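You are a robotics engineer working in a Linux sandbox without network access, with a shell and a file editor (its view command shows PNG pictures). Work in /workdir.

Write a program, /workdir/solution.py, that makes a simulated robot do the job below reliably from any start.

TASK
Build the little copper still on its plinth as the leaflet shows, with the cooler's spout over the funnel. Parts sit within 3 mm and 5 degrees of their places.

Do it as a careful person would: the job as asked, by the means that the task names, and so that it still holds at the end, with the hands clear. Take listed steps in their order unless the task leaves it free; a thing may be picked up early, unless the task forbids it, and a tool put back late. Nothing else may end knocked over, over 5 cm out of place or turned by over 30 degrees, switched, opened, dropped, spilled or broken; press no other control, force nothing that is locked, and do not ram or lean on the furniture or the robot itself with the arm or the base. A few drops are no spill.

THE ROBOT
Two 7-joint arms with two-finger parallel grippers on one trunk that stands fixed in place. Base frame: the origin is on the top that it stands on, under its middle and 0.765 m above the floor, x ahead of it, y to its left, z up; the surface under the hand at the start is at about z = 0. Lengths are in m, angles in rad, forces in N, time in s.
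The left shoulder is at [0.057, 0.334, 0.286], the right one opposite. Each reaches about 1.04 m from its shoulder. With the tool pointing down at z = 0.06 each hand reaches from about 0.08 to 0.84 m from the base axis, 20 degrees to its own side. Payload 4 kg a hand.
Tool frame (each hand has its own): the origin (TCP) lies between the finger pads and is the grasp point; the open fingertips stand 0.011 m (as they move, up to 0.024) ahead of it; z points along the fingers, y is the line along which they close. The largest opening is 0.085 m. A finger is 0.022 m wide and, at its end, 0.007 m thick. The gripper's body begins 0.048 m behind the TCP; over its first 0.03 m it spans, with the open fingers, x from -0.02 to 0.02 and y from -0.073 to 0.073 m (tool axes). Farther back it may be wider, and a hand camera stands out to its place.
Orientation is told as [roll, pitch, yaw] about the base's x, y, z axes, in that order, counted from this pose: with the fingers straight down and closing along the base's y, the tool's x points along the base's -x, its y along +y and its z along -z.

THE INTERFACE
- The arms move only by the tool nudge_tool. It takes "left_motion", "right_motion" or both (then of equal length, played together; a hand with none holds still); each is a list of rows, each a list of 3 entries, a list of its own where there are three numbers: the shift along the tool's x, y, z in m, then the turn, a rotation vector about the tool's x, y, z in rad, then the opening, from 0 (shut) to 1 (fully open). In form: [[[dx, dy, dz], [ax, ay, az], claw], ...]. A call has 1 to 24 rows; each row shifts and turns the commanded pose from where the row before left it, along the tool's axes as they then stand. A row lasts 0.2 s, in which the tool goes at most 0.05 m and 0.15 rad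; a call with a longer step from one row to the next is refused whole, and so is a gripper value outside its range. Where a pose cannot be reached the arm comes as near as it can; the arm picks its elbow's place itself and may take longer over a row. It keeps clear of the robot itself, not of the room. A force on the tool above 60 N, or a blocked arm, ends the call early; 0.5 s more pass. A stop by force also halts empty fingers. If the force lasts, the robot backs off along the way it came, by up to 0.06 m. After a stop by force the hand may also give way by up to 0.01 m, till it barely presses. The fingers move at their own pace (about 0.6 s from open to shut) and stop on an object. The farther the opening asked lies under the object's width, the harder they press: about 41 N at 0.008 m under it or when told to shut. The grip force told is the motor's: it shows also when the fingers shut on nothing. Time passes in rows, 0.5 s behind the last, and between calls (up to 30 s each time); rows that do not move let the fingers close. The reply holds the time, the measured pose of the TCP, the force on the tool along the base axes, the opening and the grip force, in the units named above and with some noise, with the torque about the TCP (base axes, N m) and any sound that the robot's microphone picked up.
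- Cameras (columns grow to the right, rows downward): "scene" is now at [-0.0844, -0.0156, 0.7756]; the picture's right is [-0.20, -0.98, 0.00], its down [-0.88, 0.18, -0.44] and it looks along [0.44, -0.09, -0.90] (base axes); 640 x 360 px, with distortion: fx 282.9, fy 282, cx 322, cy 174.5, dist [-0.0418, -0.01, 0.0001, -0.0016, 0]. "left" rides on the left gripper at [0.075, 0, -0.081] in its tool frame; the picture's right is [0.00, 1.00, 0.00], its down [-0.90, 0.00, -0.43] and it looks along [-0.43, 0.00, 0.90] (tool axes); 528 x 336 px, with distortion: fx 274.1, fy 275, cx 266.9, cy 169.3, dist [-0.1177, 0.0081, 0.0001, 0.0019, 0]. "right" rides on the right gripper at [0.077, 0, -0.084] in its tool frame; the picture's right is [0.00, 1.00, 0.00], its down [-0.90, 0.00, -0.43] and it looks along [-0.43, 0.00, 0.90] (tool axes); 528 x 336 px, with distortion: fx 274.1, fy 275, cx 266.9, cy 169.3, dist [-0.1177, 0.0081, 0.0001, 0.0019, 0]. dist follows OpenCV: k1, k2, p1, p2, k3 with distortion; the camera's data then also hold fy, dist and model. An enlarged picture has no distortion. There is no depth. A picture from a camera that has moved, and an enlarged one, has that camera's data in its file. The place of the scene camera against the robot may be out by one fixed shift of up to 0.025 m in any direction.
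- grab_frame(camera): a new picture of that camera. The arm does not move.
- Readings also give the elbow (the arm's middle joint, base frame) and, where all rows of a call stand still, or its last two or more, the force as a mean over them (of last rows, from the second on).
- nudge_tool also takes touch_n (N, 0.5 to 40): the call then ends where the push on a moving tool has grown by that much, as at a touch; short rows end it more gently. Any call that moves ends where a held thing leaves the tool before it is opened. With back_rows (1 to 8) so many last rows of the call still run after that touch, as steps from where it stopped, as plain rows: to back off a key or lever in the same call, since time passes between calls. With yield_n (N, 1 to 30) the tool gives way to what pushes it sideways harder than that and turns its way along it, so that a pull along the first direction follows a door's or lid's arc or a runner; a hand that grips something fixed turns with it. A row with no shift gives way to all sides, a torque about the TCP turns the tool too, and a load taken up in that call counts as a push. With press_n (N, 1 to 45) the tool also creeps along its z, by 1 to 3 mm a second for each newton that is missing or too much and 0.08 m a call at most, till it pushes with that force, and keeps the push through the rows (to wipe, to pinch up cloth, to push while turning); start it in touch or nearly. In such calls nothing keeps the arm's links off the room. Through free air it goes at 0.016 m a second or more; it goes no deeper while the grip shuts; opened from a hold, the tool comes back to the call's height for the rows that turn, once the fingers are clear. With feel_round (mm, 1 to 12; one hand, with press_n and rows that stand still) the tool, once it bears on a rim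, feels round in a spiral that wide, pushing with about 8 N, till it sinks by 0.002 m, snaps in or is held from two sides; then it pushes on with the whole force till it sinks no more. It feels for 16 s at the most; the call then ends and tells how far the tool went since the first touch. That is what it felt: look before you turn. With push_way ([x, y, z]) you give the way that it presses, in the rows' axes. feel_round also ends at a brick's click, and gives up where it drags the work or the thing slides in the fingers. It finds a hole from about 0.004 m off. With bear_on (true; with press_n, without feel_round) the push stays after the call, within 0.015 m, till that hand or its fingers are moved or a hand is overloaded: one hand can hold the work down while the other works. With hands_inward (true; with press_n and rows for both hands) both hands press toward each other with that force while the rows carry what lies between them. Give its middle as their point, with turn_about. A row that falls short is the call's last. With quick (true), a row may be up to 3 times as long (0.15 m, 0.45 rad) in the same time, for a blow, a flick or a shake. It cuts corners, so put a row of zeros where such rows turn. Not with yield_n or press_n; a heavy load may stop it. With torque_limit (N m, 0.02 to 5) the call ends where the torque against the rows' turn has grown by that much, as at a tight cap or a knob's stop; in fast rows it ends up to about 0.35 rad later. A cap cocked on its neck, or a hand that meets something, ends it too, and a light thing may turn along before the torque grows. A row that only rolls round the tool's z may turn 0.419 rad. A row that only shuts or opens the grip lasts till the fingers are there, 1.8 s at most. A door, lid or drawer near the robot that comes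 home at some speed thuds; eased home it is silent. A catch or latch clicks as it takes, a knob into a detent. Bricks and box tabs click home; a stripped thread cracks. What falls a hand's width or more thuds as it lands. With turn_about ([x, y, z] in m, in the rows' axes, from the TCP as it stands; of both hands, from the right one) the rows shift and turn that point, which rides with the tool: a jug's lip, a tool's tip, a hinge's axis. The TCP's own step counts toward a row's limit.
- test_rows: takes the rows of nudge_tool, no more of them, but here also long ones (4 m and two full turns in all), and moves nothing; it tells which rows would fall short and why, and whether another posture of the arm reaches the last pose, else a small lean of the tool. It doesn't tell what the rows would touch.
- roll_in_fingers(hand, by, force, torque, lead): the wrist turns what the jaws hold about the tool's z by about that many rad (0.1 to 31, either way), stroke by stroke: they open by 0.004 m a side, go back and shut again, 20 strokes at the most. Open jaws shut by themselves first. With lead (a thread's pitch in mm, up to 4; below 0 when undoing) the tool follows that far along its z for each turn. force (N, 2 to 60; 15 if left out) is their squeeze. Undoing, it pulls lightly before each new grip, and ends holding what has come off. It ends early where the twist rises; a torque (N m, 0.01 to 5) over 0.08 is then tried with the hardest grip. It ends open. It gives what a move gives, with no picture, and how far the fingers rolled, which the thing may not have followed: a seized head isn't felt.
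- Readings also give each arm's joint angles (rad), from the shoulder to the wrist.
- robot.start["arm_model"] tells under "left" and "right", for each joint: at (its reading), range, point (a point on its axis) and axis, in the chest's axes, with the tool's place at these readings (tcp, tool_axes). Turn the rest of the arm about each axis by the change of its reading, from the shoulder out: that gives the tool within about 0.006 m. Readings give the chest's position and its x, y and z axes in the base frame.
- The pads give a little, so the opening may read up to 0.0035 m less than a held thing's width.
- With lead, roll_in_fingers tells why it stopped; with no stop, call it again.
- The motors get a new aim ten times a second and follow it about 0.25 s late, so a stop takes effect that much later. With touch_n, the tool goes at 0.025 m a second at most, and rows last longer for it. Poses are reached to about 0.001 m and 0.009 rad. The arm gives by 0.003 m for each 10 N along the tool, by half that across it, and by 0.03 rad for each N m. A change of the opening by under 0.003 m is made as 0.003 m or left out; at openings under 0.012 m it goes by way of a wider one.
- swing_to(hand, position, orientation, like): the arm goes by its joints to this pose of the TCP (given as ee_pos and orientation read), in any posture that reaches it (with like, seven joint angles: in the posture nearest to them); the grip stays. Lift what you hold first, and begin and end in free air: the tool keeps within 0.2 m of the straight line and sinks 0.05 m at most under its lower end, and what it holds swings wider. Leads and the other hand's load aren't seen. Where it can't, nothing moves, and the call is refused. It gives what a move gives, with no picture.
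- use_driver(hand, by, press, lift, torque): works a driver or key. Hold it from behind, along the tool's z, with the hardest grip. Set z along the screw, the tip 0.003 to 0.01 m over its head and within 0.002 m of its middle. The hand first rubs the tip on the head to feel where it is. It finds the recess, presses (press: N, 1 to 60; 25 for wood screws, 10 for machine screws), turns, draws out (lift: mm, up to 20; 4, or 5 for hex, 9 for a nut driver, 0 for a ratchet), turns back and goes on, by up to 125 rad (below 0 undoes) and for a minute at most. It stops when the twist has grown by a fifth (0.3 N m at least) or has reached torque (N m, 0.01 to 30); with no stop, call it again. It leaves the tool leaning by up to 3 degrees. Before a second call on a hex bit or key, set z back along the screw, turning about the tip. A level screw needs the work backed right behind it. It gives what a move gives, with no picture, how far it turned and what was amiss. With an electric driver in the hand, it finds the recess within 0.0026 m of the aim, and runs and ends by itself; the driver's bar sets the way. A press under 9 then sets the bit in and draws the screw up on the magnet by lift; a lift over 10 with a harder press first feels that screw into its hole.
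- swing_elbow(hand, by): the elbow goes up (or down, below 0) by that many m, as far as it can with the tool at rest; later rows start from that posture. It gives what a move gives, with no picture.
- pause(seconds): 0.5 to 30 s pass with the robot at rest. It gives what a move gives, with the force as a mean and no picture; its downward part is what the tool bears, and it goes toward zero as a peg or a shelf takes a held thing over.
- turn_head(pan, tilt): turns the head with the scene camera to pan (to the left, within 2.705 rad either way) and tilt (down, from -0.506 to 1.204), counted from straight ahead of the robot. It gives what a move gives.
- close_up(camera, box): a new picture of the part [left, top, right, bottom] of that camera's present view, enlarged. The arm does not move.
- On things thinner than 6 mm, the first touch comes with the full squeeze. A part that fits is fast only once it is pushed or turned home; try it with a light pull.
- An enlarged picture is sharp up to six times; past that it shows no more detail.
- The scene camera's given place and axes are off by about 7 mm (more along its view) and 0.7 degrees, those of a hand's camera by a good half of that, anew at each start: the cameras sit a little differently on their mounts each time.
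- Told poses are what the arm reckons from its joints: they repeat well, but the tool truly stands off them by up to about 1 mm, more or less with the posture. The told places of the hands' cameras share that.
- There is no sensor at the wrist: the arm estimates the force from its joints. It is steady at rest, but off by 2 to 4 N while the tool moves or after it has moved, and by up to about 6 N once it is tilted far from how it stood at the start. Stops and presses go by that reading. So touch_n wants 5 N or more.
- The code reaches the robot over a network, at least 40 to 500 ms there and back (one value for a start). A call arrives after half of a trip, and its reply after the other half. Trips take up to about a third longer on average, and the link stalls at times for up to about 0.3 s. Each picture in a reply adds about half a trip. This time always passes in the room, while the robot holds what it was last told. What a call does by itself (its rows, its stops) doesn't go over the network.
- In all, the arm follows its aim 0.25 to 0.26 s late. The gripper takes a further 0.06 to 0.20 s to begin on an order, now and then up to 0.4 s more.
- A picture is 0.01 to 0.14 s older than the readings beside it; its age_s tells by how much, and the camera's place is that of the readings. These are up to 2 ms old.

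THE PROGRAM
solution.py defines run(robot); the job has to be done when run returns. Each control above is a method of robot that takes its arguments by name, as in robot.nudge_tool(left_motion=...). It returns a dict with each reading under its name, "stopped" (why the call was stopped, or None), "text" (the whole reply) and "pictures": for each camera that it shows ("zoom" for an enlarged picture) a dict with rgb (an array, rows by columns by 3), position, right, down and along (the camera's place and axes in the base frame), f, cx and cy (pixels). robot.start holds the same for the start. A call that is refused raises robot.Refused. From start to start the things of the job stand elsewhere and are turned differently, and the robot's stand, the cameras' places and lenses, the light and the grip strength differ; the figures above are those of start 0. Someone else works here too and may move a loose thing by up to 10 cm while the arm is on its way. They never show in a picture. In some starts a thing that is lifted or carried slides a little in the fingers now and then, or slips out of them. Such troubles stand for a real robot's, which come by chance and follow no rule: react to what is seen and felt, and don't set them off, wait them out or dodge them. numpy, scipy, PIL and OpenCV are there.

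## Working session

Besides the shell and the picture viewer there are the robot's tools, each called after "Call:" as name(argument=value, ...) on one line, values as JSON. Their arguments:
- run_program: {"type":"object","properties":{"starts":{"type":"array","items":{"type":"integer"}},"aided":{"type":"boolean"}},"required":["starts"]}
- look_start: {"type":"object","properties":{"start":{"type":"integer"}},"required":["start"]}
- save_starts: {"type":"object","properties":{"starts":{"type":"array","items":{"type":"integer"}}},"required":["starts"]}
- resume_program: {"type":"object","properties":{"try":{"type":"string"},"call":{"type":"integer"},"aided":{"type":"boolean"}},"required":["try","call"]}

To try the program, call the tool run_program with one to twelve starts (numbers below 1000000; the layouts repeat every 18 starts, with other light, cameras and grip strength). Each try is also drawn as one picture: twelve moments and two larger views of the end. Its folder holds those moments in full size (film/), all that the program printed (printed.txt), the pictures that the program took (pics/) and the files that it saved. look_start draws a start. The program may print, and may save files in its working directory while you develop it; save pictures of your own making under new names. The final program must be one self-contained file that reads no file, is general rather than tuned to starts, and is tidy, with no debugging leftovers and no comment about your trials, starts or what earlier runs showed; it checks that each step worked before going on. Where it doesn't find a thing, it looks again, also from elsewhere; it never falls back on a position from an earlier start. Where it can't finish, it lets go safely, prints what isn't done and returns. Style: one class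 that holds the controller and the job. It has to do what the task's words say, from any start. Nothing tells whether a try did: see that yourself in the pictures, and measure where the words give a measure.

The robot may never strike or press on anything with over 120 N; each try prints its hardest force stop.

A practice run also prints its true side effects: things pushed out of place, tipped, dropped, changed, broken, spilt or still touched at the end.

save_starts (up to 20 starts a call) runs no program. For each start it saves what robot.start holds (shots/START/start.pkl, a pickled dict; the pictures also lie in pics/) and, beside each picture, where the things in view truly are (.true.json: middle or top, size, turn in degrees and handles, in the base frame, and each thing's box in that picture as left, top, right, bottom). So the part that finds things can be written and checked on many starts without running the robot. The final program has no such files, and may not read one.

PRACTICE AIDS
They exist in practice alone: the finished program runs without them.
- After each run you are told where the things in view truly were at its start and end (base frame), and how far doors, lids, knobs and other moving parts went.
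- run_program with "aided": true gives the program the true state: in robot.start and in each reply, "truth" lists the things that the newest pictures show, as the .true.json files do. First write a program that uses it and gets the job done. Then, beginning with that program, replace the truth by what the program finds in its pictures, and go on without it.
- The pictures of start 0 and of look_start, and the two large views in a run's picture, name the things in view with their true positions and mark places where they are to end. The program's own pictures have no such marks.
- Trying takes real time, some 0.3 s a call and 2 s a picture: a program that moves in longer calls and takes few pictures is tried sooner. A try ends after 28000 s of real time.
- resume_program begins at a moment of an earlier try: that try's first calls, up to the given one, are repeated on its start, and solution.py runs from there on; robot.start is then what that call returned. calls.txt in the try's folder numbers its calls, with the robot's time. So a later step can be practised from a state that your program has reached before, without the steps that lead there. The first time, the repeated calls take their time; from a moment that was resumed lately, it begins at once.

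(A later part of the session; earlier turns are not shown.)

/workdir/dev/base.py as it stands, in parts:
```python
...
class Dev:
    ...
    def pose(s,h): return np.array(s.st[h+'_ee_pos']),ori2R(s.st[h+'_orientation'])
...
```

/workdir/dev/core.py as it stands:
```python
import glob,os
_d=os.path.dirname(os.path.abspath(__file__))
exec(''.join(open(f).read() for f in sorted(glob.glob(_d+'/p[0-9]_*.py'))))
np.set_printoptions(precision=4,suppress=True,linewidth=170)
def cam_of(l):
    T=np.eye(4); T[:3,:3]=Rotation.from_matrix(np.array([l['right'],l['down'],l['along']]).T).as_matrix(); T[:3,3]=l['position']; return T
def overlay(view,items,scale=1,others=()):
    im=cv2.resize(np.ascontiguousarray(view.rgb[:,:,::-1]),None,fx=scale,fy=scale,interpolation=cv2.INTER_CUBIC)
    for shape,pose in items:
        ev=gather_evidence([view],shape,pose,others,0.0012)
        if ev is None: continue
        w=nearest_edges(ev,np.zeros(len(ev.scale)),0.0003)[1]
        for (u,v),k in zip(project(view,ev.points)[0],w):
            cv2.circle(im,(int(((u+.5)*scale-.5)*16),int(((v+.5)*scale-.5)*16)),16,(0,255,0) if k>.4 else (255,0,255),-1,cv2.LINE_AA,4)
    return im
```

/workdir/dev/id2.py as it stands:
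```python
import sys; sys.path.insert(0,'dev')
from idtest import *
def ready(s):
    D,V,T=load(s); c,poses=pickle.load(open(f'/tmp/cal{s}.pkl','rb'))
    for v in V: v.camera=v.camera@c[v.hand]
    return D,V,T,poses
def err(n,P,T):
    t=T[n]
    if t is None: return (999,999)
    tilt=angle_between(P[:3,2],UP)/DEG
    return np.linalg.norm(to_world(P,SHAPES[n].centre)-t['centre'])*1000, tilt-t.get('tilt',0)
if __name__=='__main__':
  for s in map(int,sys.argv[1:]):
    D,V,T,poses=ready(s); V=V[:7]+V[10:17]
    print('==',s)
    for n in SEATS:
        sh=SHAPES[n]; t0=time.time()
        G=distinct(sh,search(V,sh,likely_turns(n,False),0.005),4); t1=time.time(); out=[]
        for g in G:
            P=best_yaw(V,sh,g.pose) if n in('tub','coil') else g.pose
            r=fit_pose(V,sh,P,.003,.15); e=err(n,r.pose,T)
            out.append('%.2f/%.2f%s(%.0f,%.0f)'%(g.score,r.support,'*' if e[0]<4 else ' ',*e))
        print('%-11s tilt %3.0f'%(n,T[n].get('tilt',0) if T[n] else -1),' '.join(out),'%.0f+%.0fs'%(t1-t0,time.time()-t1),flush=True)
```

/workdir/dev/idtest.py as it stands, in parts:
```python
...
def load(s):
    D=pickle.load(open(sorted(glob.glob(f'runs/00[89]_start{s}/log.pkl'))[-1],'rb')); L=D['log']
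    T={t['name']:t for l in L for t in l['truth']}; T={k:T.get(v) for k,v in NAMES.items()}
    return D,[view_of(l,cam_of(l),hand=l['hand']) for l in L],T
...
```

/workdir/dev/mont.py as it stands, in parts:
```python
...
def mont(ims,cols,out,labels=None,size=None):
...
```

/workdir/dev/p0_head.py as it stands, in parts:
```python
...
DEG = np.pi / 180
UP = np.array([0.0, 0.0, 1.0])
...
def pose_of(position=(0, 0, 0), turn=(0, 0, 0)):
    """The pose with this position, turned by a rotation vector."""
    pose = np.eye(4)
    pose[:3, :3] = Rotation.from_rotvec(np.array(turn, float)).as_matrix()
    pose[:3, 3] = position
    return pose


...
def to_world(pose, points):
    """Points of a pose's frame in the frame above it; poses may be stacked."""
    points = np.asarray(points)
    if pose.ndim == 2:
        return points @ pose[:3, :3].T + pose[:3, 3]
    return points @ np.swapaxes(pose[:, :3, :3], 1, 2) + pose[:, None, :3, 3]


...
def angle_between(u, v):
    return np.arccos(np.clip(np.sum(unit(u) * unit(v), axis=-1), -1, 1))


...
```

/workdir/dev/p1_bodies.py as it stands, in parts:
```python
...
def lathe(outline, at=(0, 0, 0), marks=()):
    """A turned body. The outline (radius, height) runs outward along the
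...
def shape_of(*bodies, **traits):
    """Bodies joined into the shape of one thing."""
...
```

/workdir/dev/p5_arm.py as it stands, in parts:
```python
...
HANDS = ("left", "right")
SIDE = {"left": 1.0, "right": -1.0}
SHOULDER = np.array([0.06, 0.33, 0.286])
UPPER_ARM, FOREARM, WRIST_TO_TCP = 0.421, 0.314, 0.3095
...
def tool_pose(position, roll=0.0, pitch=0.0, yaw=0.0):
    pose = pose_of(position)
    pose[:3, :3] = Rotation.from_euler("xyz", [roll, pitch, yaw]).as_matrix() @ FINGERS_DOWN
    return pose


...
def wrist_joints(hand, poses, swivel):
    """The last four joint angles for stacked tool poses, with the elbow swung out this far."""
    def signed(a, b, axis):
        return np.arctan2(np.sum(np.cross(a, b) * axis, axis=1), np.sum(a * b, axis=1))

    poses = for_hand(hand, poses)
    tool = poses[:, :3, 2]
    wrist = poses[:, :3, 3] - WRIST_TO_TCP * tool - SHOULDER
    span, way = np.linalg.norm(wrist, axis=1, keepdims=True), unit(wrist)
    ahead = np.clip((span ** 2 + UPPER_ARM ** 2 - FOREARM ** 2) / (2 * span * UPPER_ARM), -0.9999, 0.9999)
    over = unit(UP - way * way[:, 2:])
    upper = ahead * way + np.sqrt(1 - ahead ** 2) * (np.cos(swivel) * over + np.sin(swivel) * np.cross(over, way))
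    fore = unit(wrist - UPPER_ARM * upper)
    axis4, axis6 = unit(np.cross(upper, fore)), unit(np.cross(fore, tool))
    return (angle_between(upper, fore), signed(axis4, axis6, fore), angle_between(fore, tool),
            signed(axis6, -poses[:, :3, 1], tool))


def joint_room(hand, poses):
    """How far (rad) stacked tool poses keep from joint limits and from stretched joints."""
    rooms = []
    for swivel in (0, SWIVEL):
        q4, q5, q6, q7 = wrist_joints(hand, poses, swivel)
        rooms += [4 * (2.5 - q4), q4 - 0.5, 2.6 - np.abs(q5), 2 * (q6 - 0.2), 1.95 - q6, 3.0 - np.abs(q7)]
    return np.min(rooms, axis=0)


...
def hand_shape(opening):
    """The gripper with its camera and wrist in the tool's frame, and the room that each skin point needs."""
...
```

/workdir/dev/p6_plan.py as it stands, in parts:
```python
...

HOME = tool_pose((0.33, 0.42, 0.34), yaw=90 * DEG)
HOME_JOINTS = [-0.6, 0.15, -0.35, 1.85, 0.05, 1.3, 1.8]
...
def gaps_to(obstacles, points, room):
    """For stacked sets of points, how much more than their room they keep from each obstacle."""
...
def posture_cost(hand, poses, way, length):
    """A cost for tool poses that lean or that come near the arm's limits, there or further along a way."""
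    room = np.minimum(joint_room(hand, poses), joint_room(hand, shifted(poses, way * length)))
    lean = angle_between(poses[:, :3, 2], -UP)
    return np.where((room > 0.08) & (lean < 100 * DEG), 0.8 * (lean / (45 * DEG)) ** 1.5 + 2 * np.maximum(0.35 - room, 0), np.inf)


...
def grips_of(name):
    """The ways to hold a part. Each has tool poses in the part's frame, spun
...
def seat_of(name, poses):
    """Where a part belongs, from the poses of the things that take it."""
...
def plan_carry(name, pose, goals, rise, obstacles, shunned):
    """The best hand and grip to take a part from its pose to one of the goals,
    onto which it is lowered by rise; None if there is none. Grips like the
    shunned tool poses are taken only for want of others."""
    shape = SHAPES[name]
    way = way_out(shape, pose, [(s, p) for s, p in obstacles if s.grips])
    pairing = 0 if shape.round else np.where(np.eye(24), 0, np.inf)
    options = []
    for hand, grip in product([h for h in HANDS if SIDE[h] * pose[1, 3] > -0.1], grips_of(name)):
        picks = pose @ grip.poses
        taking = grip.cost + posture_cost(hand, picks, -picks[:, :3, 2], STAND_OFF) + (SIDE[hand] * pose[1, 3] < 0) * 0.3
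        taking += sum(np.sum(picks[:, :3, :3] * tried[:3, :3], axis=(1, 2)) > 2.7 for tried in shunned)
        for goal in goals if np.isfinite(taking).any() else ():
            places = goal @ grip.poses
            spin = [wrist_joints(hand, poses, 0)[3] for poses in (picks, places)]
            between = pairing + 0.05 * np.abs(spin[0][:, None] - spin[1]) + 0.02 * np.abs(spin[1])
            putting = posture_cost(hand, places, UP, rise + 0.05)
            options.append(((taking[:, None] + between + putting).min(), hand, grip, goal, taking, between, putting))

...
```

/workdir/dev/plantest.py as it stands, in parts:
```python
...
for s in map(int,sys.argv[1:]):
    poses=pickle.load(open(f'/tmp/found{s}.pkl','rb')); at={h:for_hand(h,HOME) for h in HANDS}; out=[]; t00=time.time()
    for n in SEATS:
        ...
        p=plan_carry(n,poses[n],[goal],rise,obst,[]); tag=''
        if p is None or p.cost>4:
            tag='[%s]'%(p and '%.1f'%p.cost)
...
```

View /tmp/a.png

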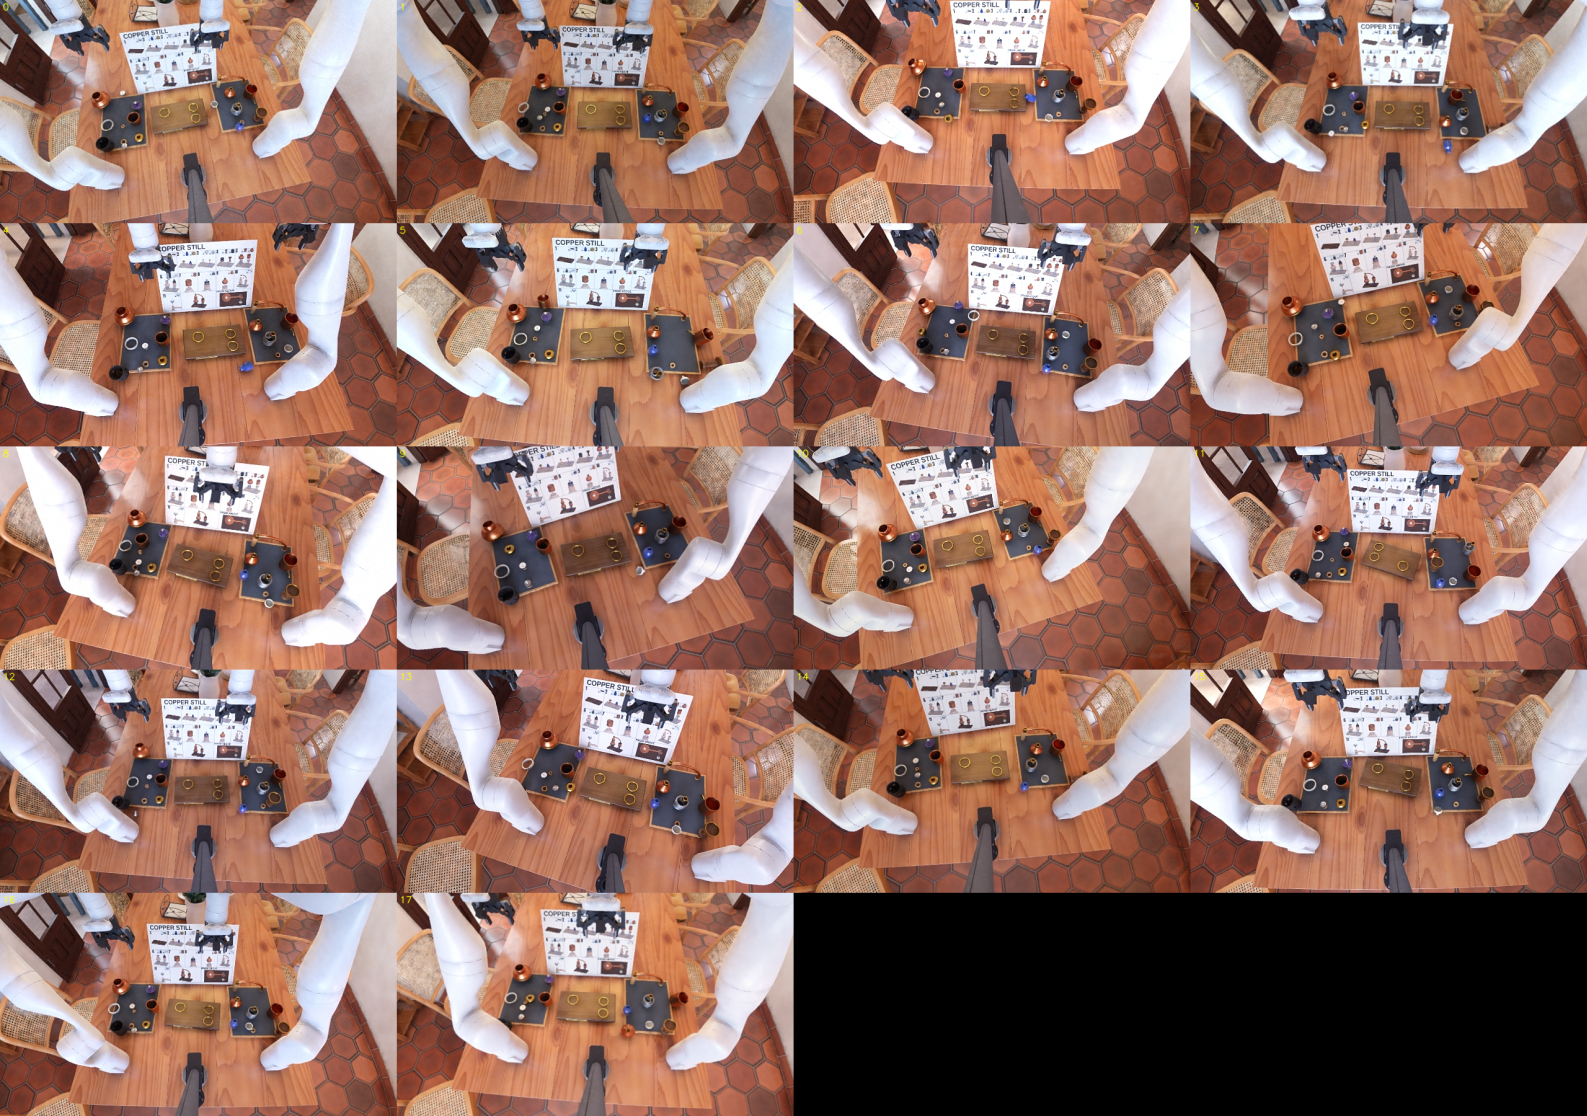

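```bash
cd /workdir && cat > /tmp/edit.py <<'E'
s=open('dev/p5_arm.py').read()
s=s.replace('''"""The last four joint angles for stacked tool poses, with the elbow swung out this far."""''','''"""The last four joint angles and the elbow's height for stacked tool poses, with the elbow swung out this far."""''')
s=s.replace("            signed(axis6, -poses[:, :3, 1], tool))","            signed(axis6, -poses[:, :3, 1], tool), SHOULDER[2] + UPPER_ARM * upper[:, 2])")
s=s.replace('''from joint limits and from stretched joints."""''','''from joint limits, from stretched joints and from a low elbow."""''')
s=s.replace("q4, q5, q6, q7 = wrist_joints","q4, q5, q6, q7, elbow = wrist_joints").replace("1.95 - q6, 3.0 - np.abs(q7)]","1.95 - q6, 3.0 - np.abs(q7), 6 * (elbow - 0.35)]")
open('dev/p5_arm.py','w').write(s)
s=open('dev/p6_plan.py').read()
s=s.replace("HOME = tool_pose((0.33, 0.42, 0.34), yaw=90 * DEG)","HOME = tool_pose((0.22, 0.63, 0.36), yaw=150 * DEG)")
s=s.replace("product([h for h in HANDS if SIDE[h] * pose[1, 3] > -0.1], grips_of(name))","product(HANDS, grips_of(name))").replace("(SIDE[hand] * pose[1, 3] < 0) * 0.3","2 * max(-SIDE[hand] * pose[1, 3], 0)")
open('dev/p6_plan.py','w').write(s)
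s=open('dev/plantest.py').read().replace("p.cost>4","p.cost>5"); open('dev/plantest.py','w').write(s)
E
python /tmp/edit.py; python - <<'E'
import sys; sys.path.insert(0,'dev')
from core import *
print(np.array(wrist_joints('left',HOME[None],0)).ravel(),joint_room('left',HOME[None]),np.arctan2(.3,.16))
print(np.array(wrist_joints('left',tool_pose((0.33,.42,.34),yaw=90*DEG)[None],0)).ravel())
E
export OMP_NUM_THREADS=1 OPENBLAS_NUM_THREADS=1
time ( (python dev/plantest.py 2 5 12 3 7) > /tmp/o1.txt 2>&1 &  (python dev/plantest.py 9 14 15 8 11)  > /tmp/o2.txt 2>&1; wait); cat /tmp/o1.txt /tmp/o2.txt; grep -h -m1 "joint" runs/009_start12/printed.txt | head -3
```

```text
[1.6206 0.     1.4541 1.6044 0.7061] [0.4227] 1.0808390005411683
[ 1.8102 -0.      1.3889  1.8925  0.7063]
2 36s lamp r w40 2.6   9> 15 | flas r w19 1.6  24> 30 | wick r w24 2.9   0>  0 | funn l w32 0.7   0>  0 | stov l w58 0.9  28> 30 | pede r w52 0.8  15> 15 | boil l w46 0.3  23>  0 | tub r w58 0.1   0>  0 (6+0s) | seal l w56 4.2  15> 15 | coil r w19 0.7  15> 15 | colu l w54 0.1   0>  0 | bask l w12 0.8   0>  0 | head r w19 0.2   0>  0 | pipe r w11 0.2   6>  6 | ther l w26 1.3  15> 15
5 56s lamp r w40 1.8   0>  0 | flas l w36 0.4   0>  0 | wick r w24 3.0   0>  0 | funn[None][rest1 3.3  31>  0] l w32 3.1  30> 60 (41+0s) | stov l w58 0.9  30> 30 | pede r w52 1.8  38> 45 | boil l w46 0.0   0>  0 | tub r w58 0.2   4> 15 | seal l w56 4.2  15> 15 | coil l w19 1.0  18>  0 | colu l w54 0.2  15>  0 | bask l w12 0.8   0>  0 | head r w19 0.2   0>  0 | pipe r w11 0.2   6>  6 | ther l w26 1.0  15> 15
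12 27s lamp r w40 1.7   0>  0 | flas l w36 0.4   0>  0 | wick[None] NONE | funn r w32 0.9   0>  0 | stov l w58 1.1  31> 30 | pede l w52 0.8   0>  0 | boil l w46 0.3  20>  0 | tub r w58 0.1   0>  0 | seal l w56 4.2  15> 15 | coil r w19 0.7  15> 15 | colu l w54 0.3  15> 15 | bask l w12 0.8   0>  0 | head r w19 0.2   0>  0 | pipe r w11 0.2   6>  6 | ther l w26 1.0  15> 15
3 39s lamp r w40 1.6   0>  0 | flas[None][rest1 1.0  15> 15] r w36 3.5  15> 75 NOROUTE2 (24+0s) | wick r w24 3.5   0>  0 NOROUTE1 | funn l w32 1.1   0>  0 | stov l w58 0.8  26> 30 | pede r w52 1.9  40> 45 | boil l w46 0.0   0>  0 | tub r w58 0.1   0>  0 | seal r w56 3.8   0>  0 | coil r w19 0.7  15> 15 | colu l w54 0.1   0>  0 | bask l w12 0.8   0>  0 | head r w19 0.5  15> 15 | pipe r w11 0.2   6>  6 | ther r w26 1.2   0>  0
7 19s lamp r w40 1.6   0>  0 | flas l w36 0.6   0>  0 | wick l w24 2.7   0>  0 | funn r w32 0.6  15> 15 | stov r w58 1.2  18> 30 | pede r w52 0.5  15> 15 | boil l w46 0.0   0>  0 | tub r w58 0.2   0>  0 | seal r w56 3.3   0>  0 | coil r w19 0.8  15> 15 | colu l w54 0.0   0>  0 | bask l w12 0.8   0>  0 | head r w19 0.2   0>  0 | pipe r w11 0.2   6>  6 | ther l w26 0.6   0>  0
9 36s lamp l w40 1.4   3>  0 | flas l w36 0.6   0>  0 | wick r w24 2.9   0>  0 | funn l w32 2.0  15> 45 NOROUTE2 | stov r w58 0.5   0>  0 | pede r w52 2.2  40> 45 | boil l w46 0.3  18>  0 | tub r w58 0.2   0>  0 (6+0s) | seal r w56 3.2   2>  0 | coil r w19 0.7  15> 15 | colu l w54 0.0   0>  0 | bask l w12 0.8   0>  0 | head r w19 0.2   0>  0 | pipe r w11 0.2   7>  6 | ther r w26 1.2   0>  0
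14 15s lamp r w40 1.8   0>  0 | flas l w36 0.4   0>  0 | wick r w24 3.0   0>  0 | funn l w32 0.9   0>  0 | stov l w58 0.9  30> 30 | pede r w52 1.8  38> 45 | boil l w46 0.0   0>  0 | tub r w58 0.1   0>  0 | seal l w56 4.2  15> 15 | coil l w19 0.8   0>  0 | colu l w54 0.0   0>  0 | bask l w12 0.8   0>  0 | head r w19 0.2   0>  0 | pipe r w11 0.2   6>  6 | ther l w26 1.0  15> 15
15 17s lamp r w40 1.7   0>  0 | flas l w36 0.5   0>  0 | wick r w24 3.7   0>  0 | funn l w32 1.2  16> 15 | stov l w58 0.4  19> 15 | pede r w52 0.9  15> 15 | boil l w46 0.0   0>  0 | tub r w58 0.0   0>  0 | seal l w56 4.2  15> 15 | coil r w19 0.8  15> 15 | colu l w54 0.3  15> 15 | bask l w12 0.8   0>  0 | head r w19 0.2   0>  0 | pipe r w11 0.2   6>  6 | ther l w26 1.3  15> 15
8 16s lamp r w40 1.8   0>  0 | flas l w36 0.3   0>  0 | wick r w24 3.0   0>  0 | funn l w32 0.9   0>  0 | stov l w58 0.9  30> 30 | pede l w52 0.8   0>  0 | boil l w46 0.0   0>  0 | tub r w58 0.1   0>  0 | seal l w56 4.3  15> 15 | coil l w19 0.8   0>  0 | colu l w54 0.3   0>  0 | bask l w12 0.8   0>  0 | head r w19 0.2   0>  0 | pipe r w11 0.2   6>  6 | ther l w26 1.6  15> 15
11 16s lamp r w40 1.8   0>  0 | flas l w36 0.5   0>  0 | wick r w24 3.3   0>  0 NOROUTE1 | funn l w32 0.9   0>  0 | stov l w58 0.8  24> 30 | pede r w52 0.5  15> 15 | boil l w46 0.0   0>  0 | tub r w58 0.8  15> 15 | seal l w56 4.3  15> 15 | coil r w19 0.3   0>  0 | colu l w54 0.2   0>  0 | bask l w12 0.8   0>  0 | head r w19 0.2   0>  0 | pipe r w11 0.2   6>  6 | ther l w26 0.9   9> 15
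real	2m58.057s
user	4m37.515s
sys	0m0.234s
```

```bash
cd /workdir && cat > /tmp/t.py <<'E'
import sys; sys.path.insert(0,'dev')
from id2 import *
def why(s,n):
    poses=pickle.load(open(f'/tmp/found{s}.pkl','rb')); P=poses[n]
    for k in list(SEATS)[:list(SEATS).index(n)]: poses[k]=seat_of(k,poses)
    print(s,n,P[:3,3],P[:3,2]); names=['pl','pr','neck']+[k for k in poses if k!=n]; obst=PILLARS+[(SHAPES[k],poses[k]) for k in names[3:]]
    for h in HANDS:
        res=[]
        for g in grips_of(n):
            picks=P@g.poses; c=g.cost+posture_cost(h,picks,-picks[:,:3,2],STAND_OFF); ok=np.isfinite(c)
            if not ok.any(): continue
            G=[]
            for op,b in ((g.width,0),(g.width+.009,0),(g.width+.009,.03),(g.width+.009,.07)):
                H=hand_shape(op); pts=to_world(picks[ok]@pose_of((0,0,-b)),H.skin); G.append(np.vstack([(pts[...,2]-H.room).min(1),gaps_to(obst,pts,H.room)]))
            G=np.min(G,0)
            for k in range(ok.sum()): res.append((G[:,k].min(),(['table']+names)[G[:,k].argmin()],angle_between(picks[ok][k,:3,2],-UP)/DEG,angle_between(g.poses[0][:3,2],-UP)/DEG,c[ok][k]))
        res.sort(key=lambda r:-r[0]); print(h,len(res),sum(r[0]>0 for r in res))
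        best={}
        for r in res: best.setdefault(round(r[3]),r)
        print('   ',' | '.join('rel%d gap %.1f %s lean %.0f c%.1f'%(k,r[0]*1000,r[1],r[2],r[4]) for k,r in sorted(best.items())))
why(12,'wick'); why(5,'funnel'); why(3,'flask')
E
python /tmp/t.py
```

```text
12 wick [0.1474 0.3108 0.0222] [-0.697   0.0305 -0.7164]
left 247 0
    rel75 gap -53.9 pl lean 71 c2.4 | rel90 gap -52.6 pl lean 58 c1.9 | rel105 gap -25.1 table lean 65 c1.8 | rel120 gap -12.8 table lean 56 c1.9 | rel135 gap -11.4 table lean 48 c1.3
right 224 0
    rel75 gap -53.9 pl lean 71 c2.1 | rel90 gap -52.6 pl lean 58 c1.4 | rel105 gap -47.8 neck lean 45 c1.1 | rel120 gap -24.7 table lean 66 c2.3 | rel135 gap -14.0 pl lean 18 c0.6
5 funnel [ 0.1494 -0.31    0.0036] [-0.8615  0.0009  0.5078]
left 528 1
    rel15 gap -42.9 pr lean 62 c3.0 | rel30 gap -26.8 pr lean 66 c2.0 | rel45 gap -25.5 pr lean 41 c1.3 | rel60 gap -32.3 pr lean 16 c0.6 | rel75 gap -8.5 pr lean 23 c0.7 | rel90 gap 0.8 pr lean 31 c0.9 | rel105 gap -0.5 pr lean 49 c1.6 | rel120 gap -35.5 table lean 69 c2.6
right 476 1
    rel15 gap -42.9 pr lean 62 c3.4 | rel30 gap -26.8 pr lean 66 c2.2 | rel45 gap -31.6 table lean 72 c2.6 | rel60 gap -31.0 pr lean 60 c1.9 | rel75 gap -8.0 coil lean 47 c1.6 | rel90 gap -8.3 table lean 44 c1.3 | rel105 gap 1.5 pr lean 46 c1.2 | rel120 gap -0.6 cooler tray lean 63 c2.3 | rel135 gap -22.0 cooler tray lean 77 c2.8
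3 flask [ 0.1467 -0.2394  0.018 ] [-0.9985 -0.0551  0.0044]
left 627 36
    rel30 gap -21.7 table lean 69 c2.8 | rel45 gap -10.7 pr lean 52 c1.1 | rel60 gap -11.8 neck lean 41 c0.9 | rel75 gap -4.8 pr lean 21 c0.4 | rel90 gap 5.7 table lean 15 c0.3 | rel105 gap 9.3 table lean 15 c0.3 | rel120 gap 5.7 head lean 30 c0.6 | rel135 gap -8.3 head lean 45 c0.8
right 594 7
    rel30 gap -21.7 table lean 69 c2.9 | rel45 gap -10.7 pr lean 52 c1.6 | rel60 gap -37.0 neck lean 52 c1.9 | rel75 gap -38.1 table lean 75 c2.2 | rel90 gap -1.0 table lean 45 c1.8 | rel105 gap 1.7 table lean 33 c1.6 | rel120 gap 5.5 table lean 33 c1.9 | rel135 gap -6.9 table lean 52 c1.1
```

```bash
cd /workdir && cat > /tmp/t.py <<'E'
import sys; sys.path.insert(0,'dev')
from id2 import *
for s in (0,5,12):
    st=pickle.load(open(f'shots/{s}/start.pkl','rb')); m=st['arm_model']
    for h in HANDS: print(s,h,[(j['point'],j['axis']) for j in m[h]['joints'][:2]] if 'joints' in m[h] else m[h], st['chest position'])
D,V,T,poses=ready(12); ims=[]
for i in (1,3,4,11,13,14):
    sh=shape_of(lathe([(0,0),(46,0),(46,156),(0,156)])); ims.append(overlay(V[i],[(sh,pose_of((.057,.334*SIDE[V[i].hand],0)))]))
mont(ims,3,'/tmp/a.png')
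E
python /tmp/t.py
```

```text
0 left {'at': [-0.65258, 0.48922, -1.20567, 1.52996, 0.45902, 1.4371, 2.56668], 'range': [[-3.05433, 3.05433], [-2.19911, 2.19911], [-3.05433, 3.05433], [0.03491, 2.53073], [-3.05433, 3.05433], [-2.04204, 2.04204], [-3.05433, 3.05433]], 'point': [[0.06, 0.33, -0.1283], [0.0567, 0.3343, 0.0], [0.1314, 0.3994, 0.1857], [0.2072, 0.4544, 0.3742], [0.3778, 0.3372, 0.3496], [0.4659, 0.28, 0.3357], [0.466, 0.2797, 0.1682]], 'axis': [[0.0, 0.0, -1.0], [-0.6073, 0.7945, 0.0], [0.3733, 0.2854, 0.8827], [0.4382, 0.7844, -0.4389], [0.8322, -0.5386, -0.1316], [0.5433, 0.8395, 0.0002], [0.0015, -0.0007, -1.0]], 'slides': [False, False, False, False, False, False, False], 'tcp': [0.4663, 0.2796, 0.0262], 'tool_axes': [[-1.0, -0.0005, -0.0015], [-0.0005, 1.0, -0.0007], [0.0015, -0.0007, -1.0]]} [-0.0001, -0.0, 0.2858]
0 right {'at': [-0.01187, 0.36669, -0.64263, 1.61338, 0.22951, 1.23726, 2.46632], 'range': [[-3.05433, 3.05433], [-2.19911, 2.19911], [-3.05433, 3.05433], [0.03491, 2.53073], [-3.05433, 3.05433], [-2.04204, 2.04204], [-3.05433, 3.05433]], 'point': [[0.06, -0.33, -0.1283], [0.0599, -0.3354, 0.0], [0.1353, -0.3426, 0.1964], [0.2072, -0.3384, 0.3942], [0.3576, -0.2103, 0.3275], [0.4357, -0.1476, 0.2929], [0.4358, -0.1474, 0.1255]], 'axis': [[0.0, 0.0, 1.0], [0.0119, 0.9999, 0.0], [-0.3585, 0.0043, -0.9335], [-0.5499, 0.8071, 0.2149], [-0.7384, -0.5901, 0.3265], [-0.6243, 0.7812, -0.0001], [-0.0009, -0.0006, 1.0]], 'slides': [False, False, False, False, False, False, False], 'tcp': [0.4359, -0.1473, -0.0166], 'tool_axes': [[-1.0, 0.001, -0.0009], [0.001, 1.0, 0.0006], [0.0009, 0.0006, -1.0]]} [-0.0001, -0.0, 0.2858]
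5 left {'at': [-1.01997, 0.6723, -1.64148, 1.73835, 0.67178, 1.4837, 2.43037], 'range': [[-3.05433, 3.05433], [-2.19911, 2.19911], [-3.05433, 3.05433], [0.03491, 2.53073], [-3.05433, 3.05433], [-2.04204, 2.04204], [-3.05433, 3.05433]], 'point': [[0.06, 0.33, -0.1283], [0.0554, 0.3328, 0.0], [0.1186, 0.4478, 0.1646], [0.1842, 0.5554, 0.3332], [0.3386, 0.416, 0.319], [0.4185, 0.3471, 0.3097], [0.4181, 0.3467, 0.1423]], 'axis': [[0.0, 0.0, -1.0], [-0.8521, 0.5234, 0.0], [0.326, 0.5307, 0.7824], [0.4686, 0.628, -0.6213], [0.7551, -0.6498, -0.0872], [0.6521, 0.7581, -0.0016], [-0.0012, -0.0011, -1.0]], 'slides': [False, False, False, False, False, False, False], 'tcp': [0.418, 0.3466, 0.0002], 'tool_axes': [[-1.0, -0.0008, 0.0012], [-0.0008, 1.0, -0.0011], [-0.0012, -0.0011, -1.0]]} [-0.0001, 0.0001, 0.2857]
5 right {'at': [0.18413, 0.41696, -0.50876, 1.50657, 0.20787, 1.27165, 2.42461], 'range': [[-3.05433, 3.05433], [-2.19911, 2.19911], [-3.05433, 3.05433], [0.03491, 2.53073], [-3.05433, 3.05433], [-2.04204, 2.04204], [-3.05433, 3.05433]], 'point': [[0.06, -0.33, -0.1283], [0.061, -0.3353, 0.0], [0.1459, -0.326, 0.1924], [0.2259, -0.3054, 0.386], [0.3721, -0.1695, 0.3259], [0.4483, -0.1028, 0.2948], [0.4482, -0.1026, 0.1273]], 'axis': [[0.0, 0.0, 1.0], [-0.183, 0.9831, 0.0], [-0.3981, -0.0741, -0.9143], [-0.5977, 0.7771, 0.1972], [-0.72, -0.6285, 0.2943], [-0.6576, 0.7534, -0.0001], [-0.0004, -0.0002, 1.0]], 'slides': [False, False, False, False, False, False, False], 'tcp': [0.4483, -0.1026, -0.0147], 'tool_axes': [[-1.0, -0.0006, -0.0004], [-0.0006, 1.0, 0.0002], [0.0004, 0.0002, -1.0]]} [-0.0001, 0.0001, 0.2857]
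12 left {'at': [-0.74543, 0.59743, -1.3528, 1.65492, 0.59376, 1.37759, 2.44887], 'range': [[-3.05433, 3.05433], [-2.19911, 2.19911], [-3.05433, 3.05433], [0.03491, 2.53073], [-3.05433, 3.05433], [-2.04204, 2.04204], [-3.05433, 3.05433]], 'point': [[0.06, 0.33, -0.1283], [0.0564, 0.3339, 0.0], [0.139, 0.4189, 0.174], [0.2231, 0.4947, 0.3514], [0.3778, 0.3596, 0.3152], [0.4578, 0.2932, 0.295], [0.4579, 0.2929, 0.1276]], 'axis': [[0.0, 0.0, -1.0], [-0.6783, 0.7348, 0.0], [0.4133, 0.3815, 0.8268], [0.4466, 0.7064, -0.5492], [0.7561, -0.6261, -0.1906], [0.6378, 0.7702, 0.0001], [0.0012, -0.0009, -1.0]], 'slides': [False, False, False, False, False, False, False], 'tcp': [0.4581, 0.2928, -0.0145], 'tool_axes': [[-1.0, -0.0011, -0.0012], [-0.0011, 1.0, -0.0009], [0.0012, -0.0009, -1.0]]} [-0.0001, 0.0001, 0.2857]
12 right {'at': [0.13544, 0.42097, -0.57544, 1.50255, 0.23387, 1.28735, 2.40506], 'range': [[-3.05433, 3.05433], [-2.19911, 2.19911], [-3.05433, 3.05433], [0.03491, 2.53073], [-3.05433, 3.05433], [-2.04204, 2.04204], [-3.05433, 3.05433]], 'point': [[0.06, -0.33, -0.1283], [0.0607, -0.3353, 0.0], [0.1468, -0.33, 0.1921], [0.2281, -0.3136, 0.3855], [0.3724, -0.1743, 0.3286], [0.4477, -0.1058, 0.299], [0.4476, -0.1057, 0.1315]], 'axis': [[0.0, 0.0, 1.0], [-0.135, 0.9908, 0.0], [-0.4048, -0.0551, -0.9127], [-0.6054, 0.7642, 0.2224], [-0.7112, -0.6449, 0.2798], [-0.6717, 0.7408, -0.0001], [0.0, 0.0002, 1.0]], 'slides': [False, False, False, False, False, False, False], 'tcp': [0.4476, -0.1058, -0.0106], 'tool_axes': [[-1.0, 0.0, 0.0], [0.0, 1.0, -0.0002], [0.0, -0.0002, -1.0]]} [-0.0001, 0.0001, 0.2857]
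```

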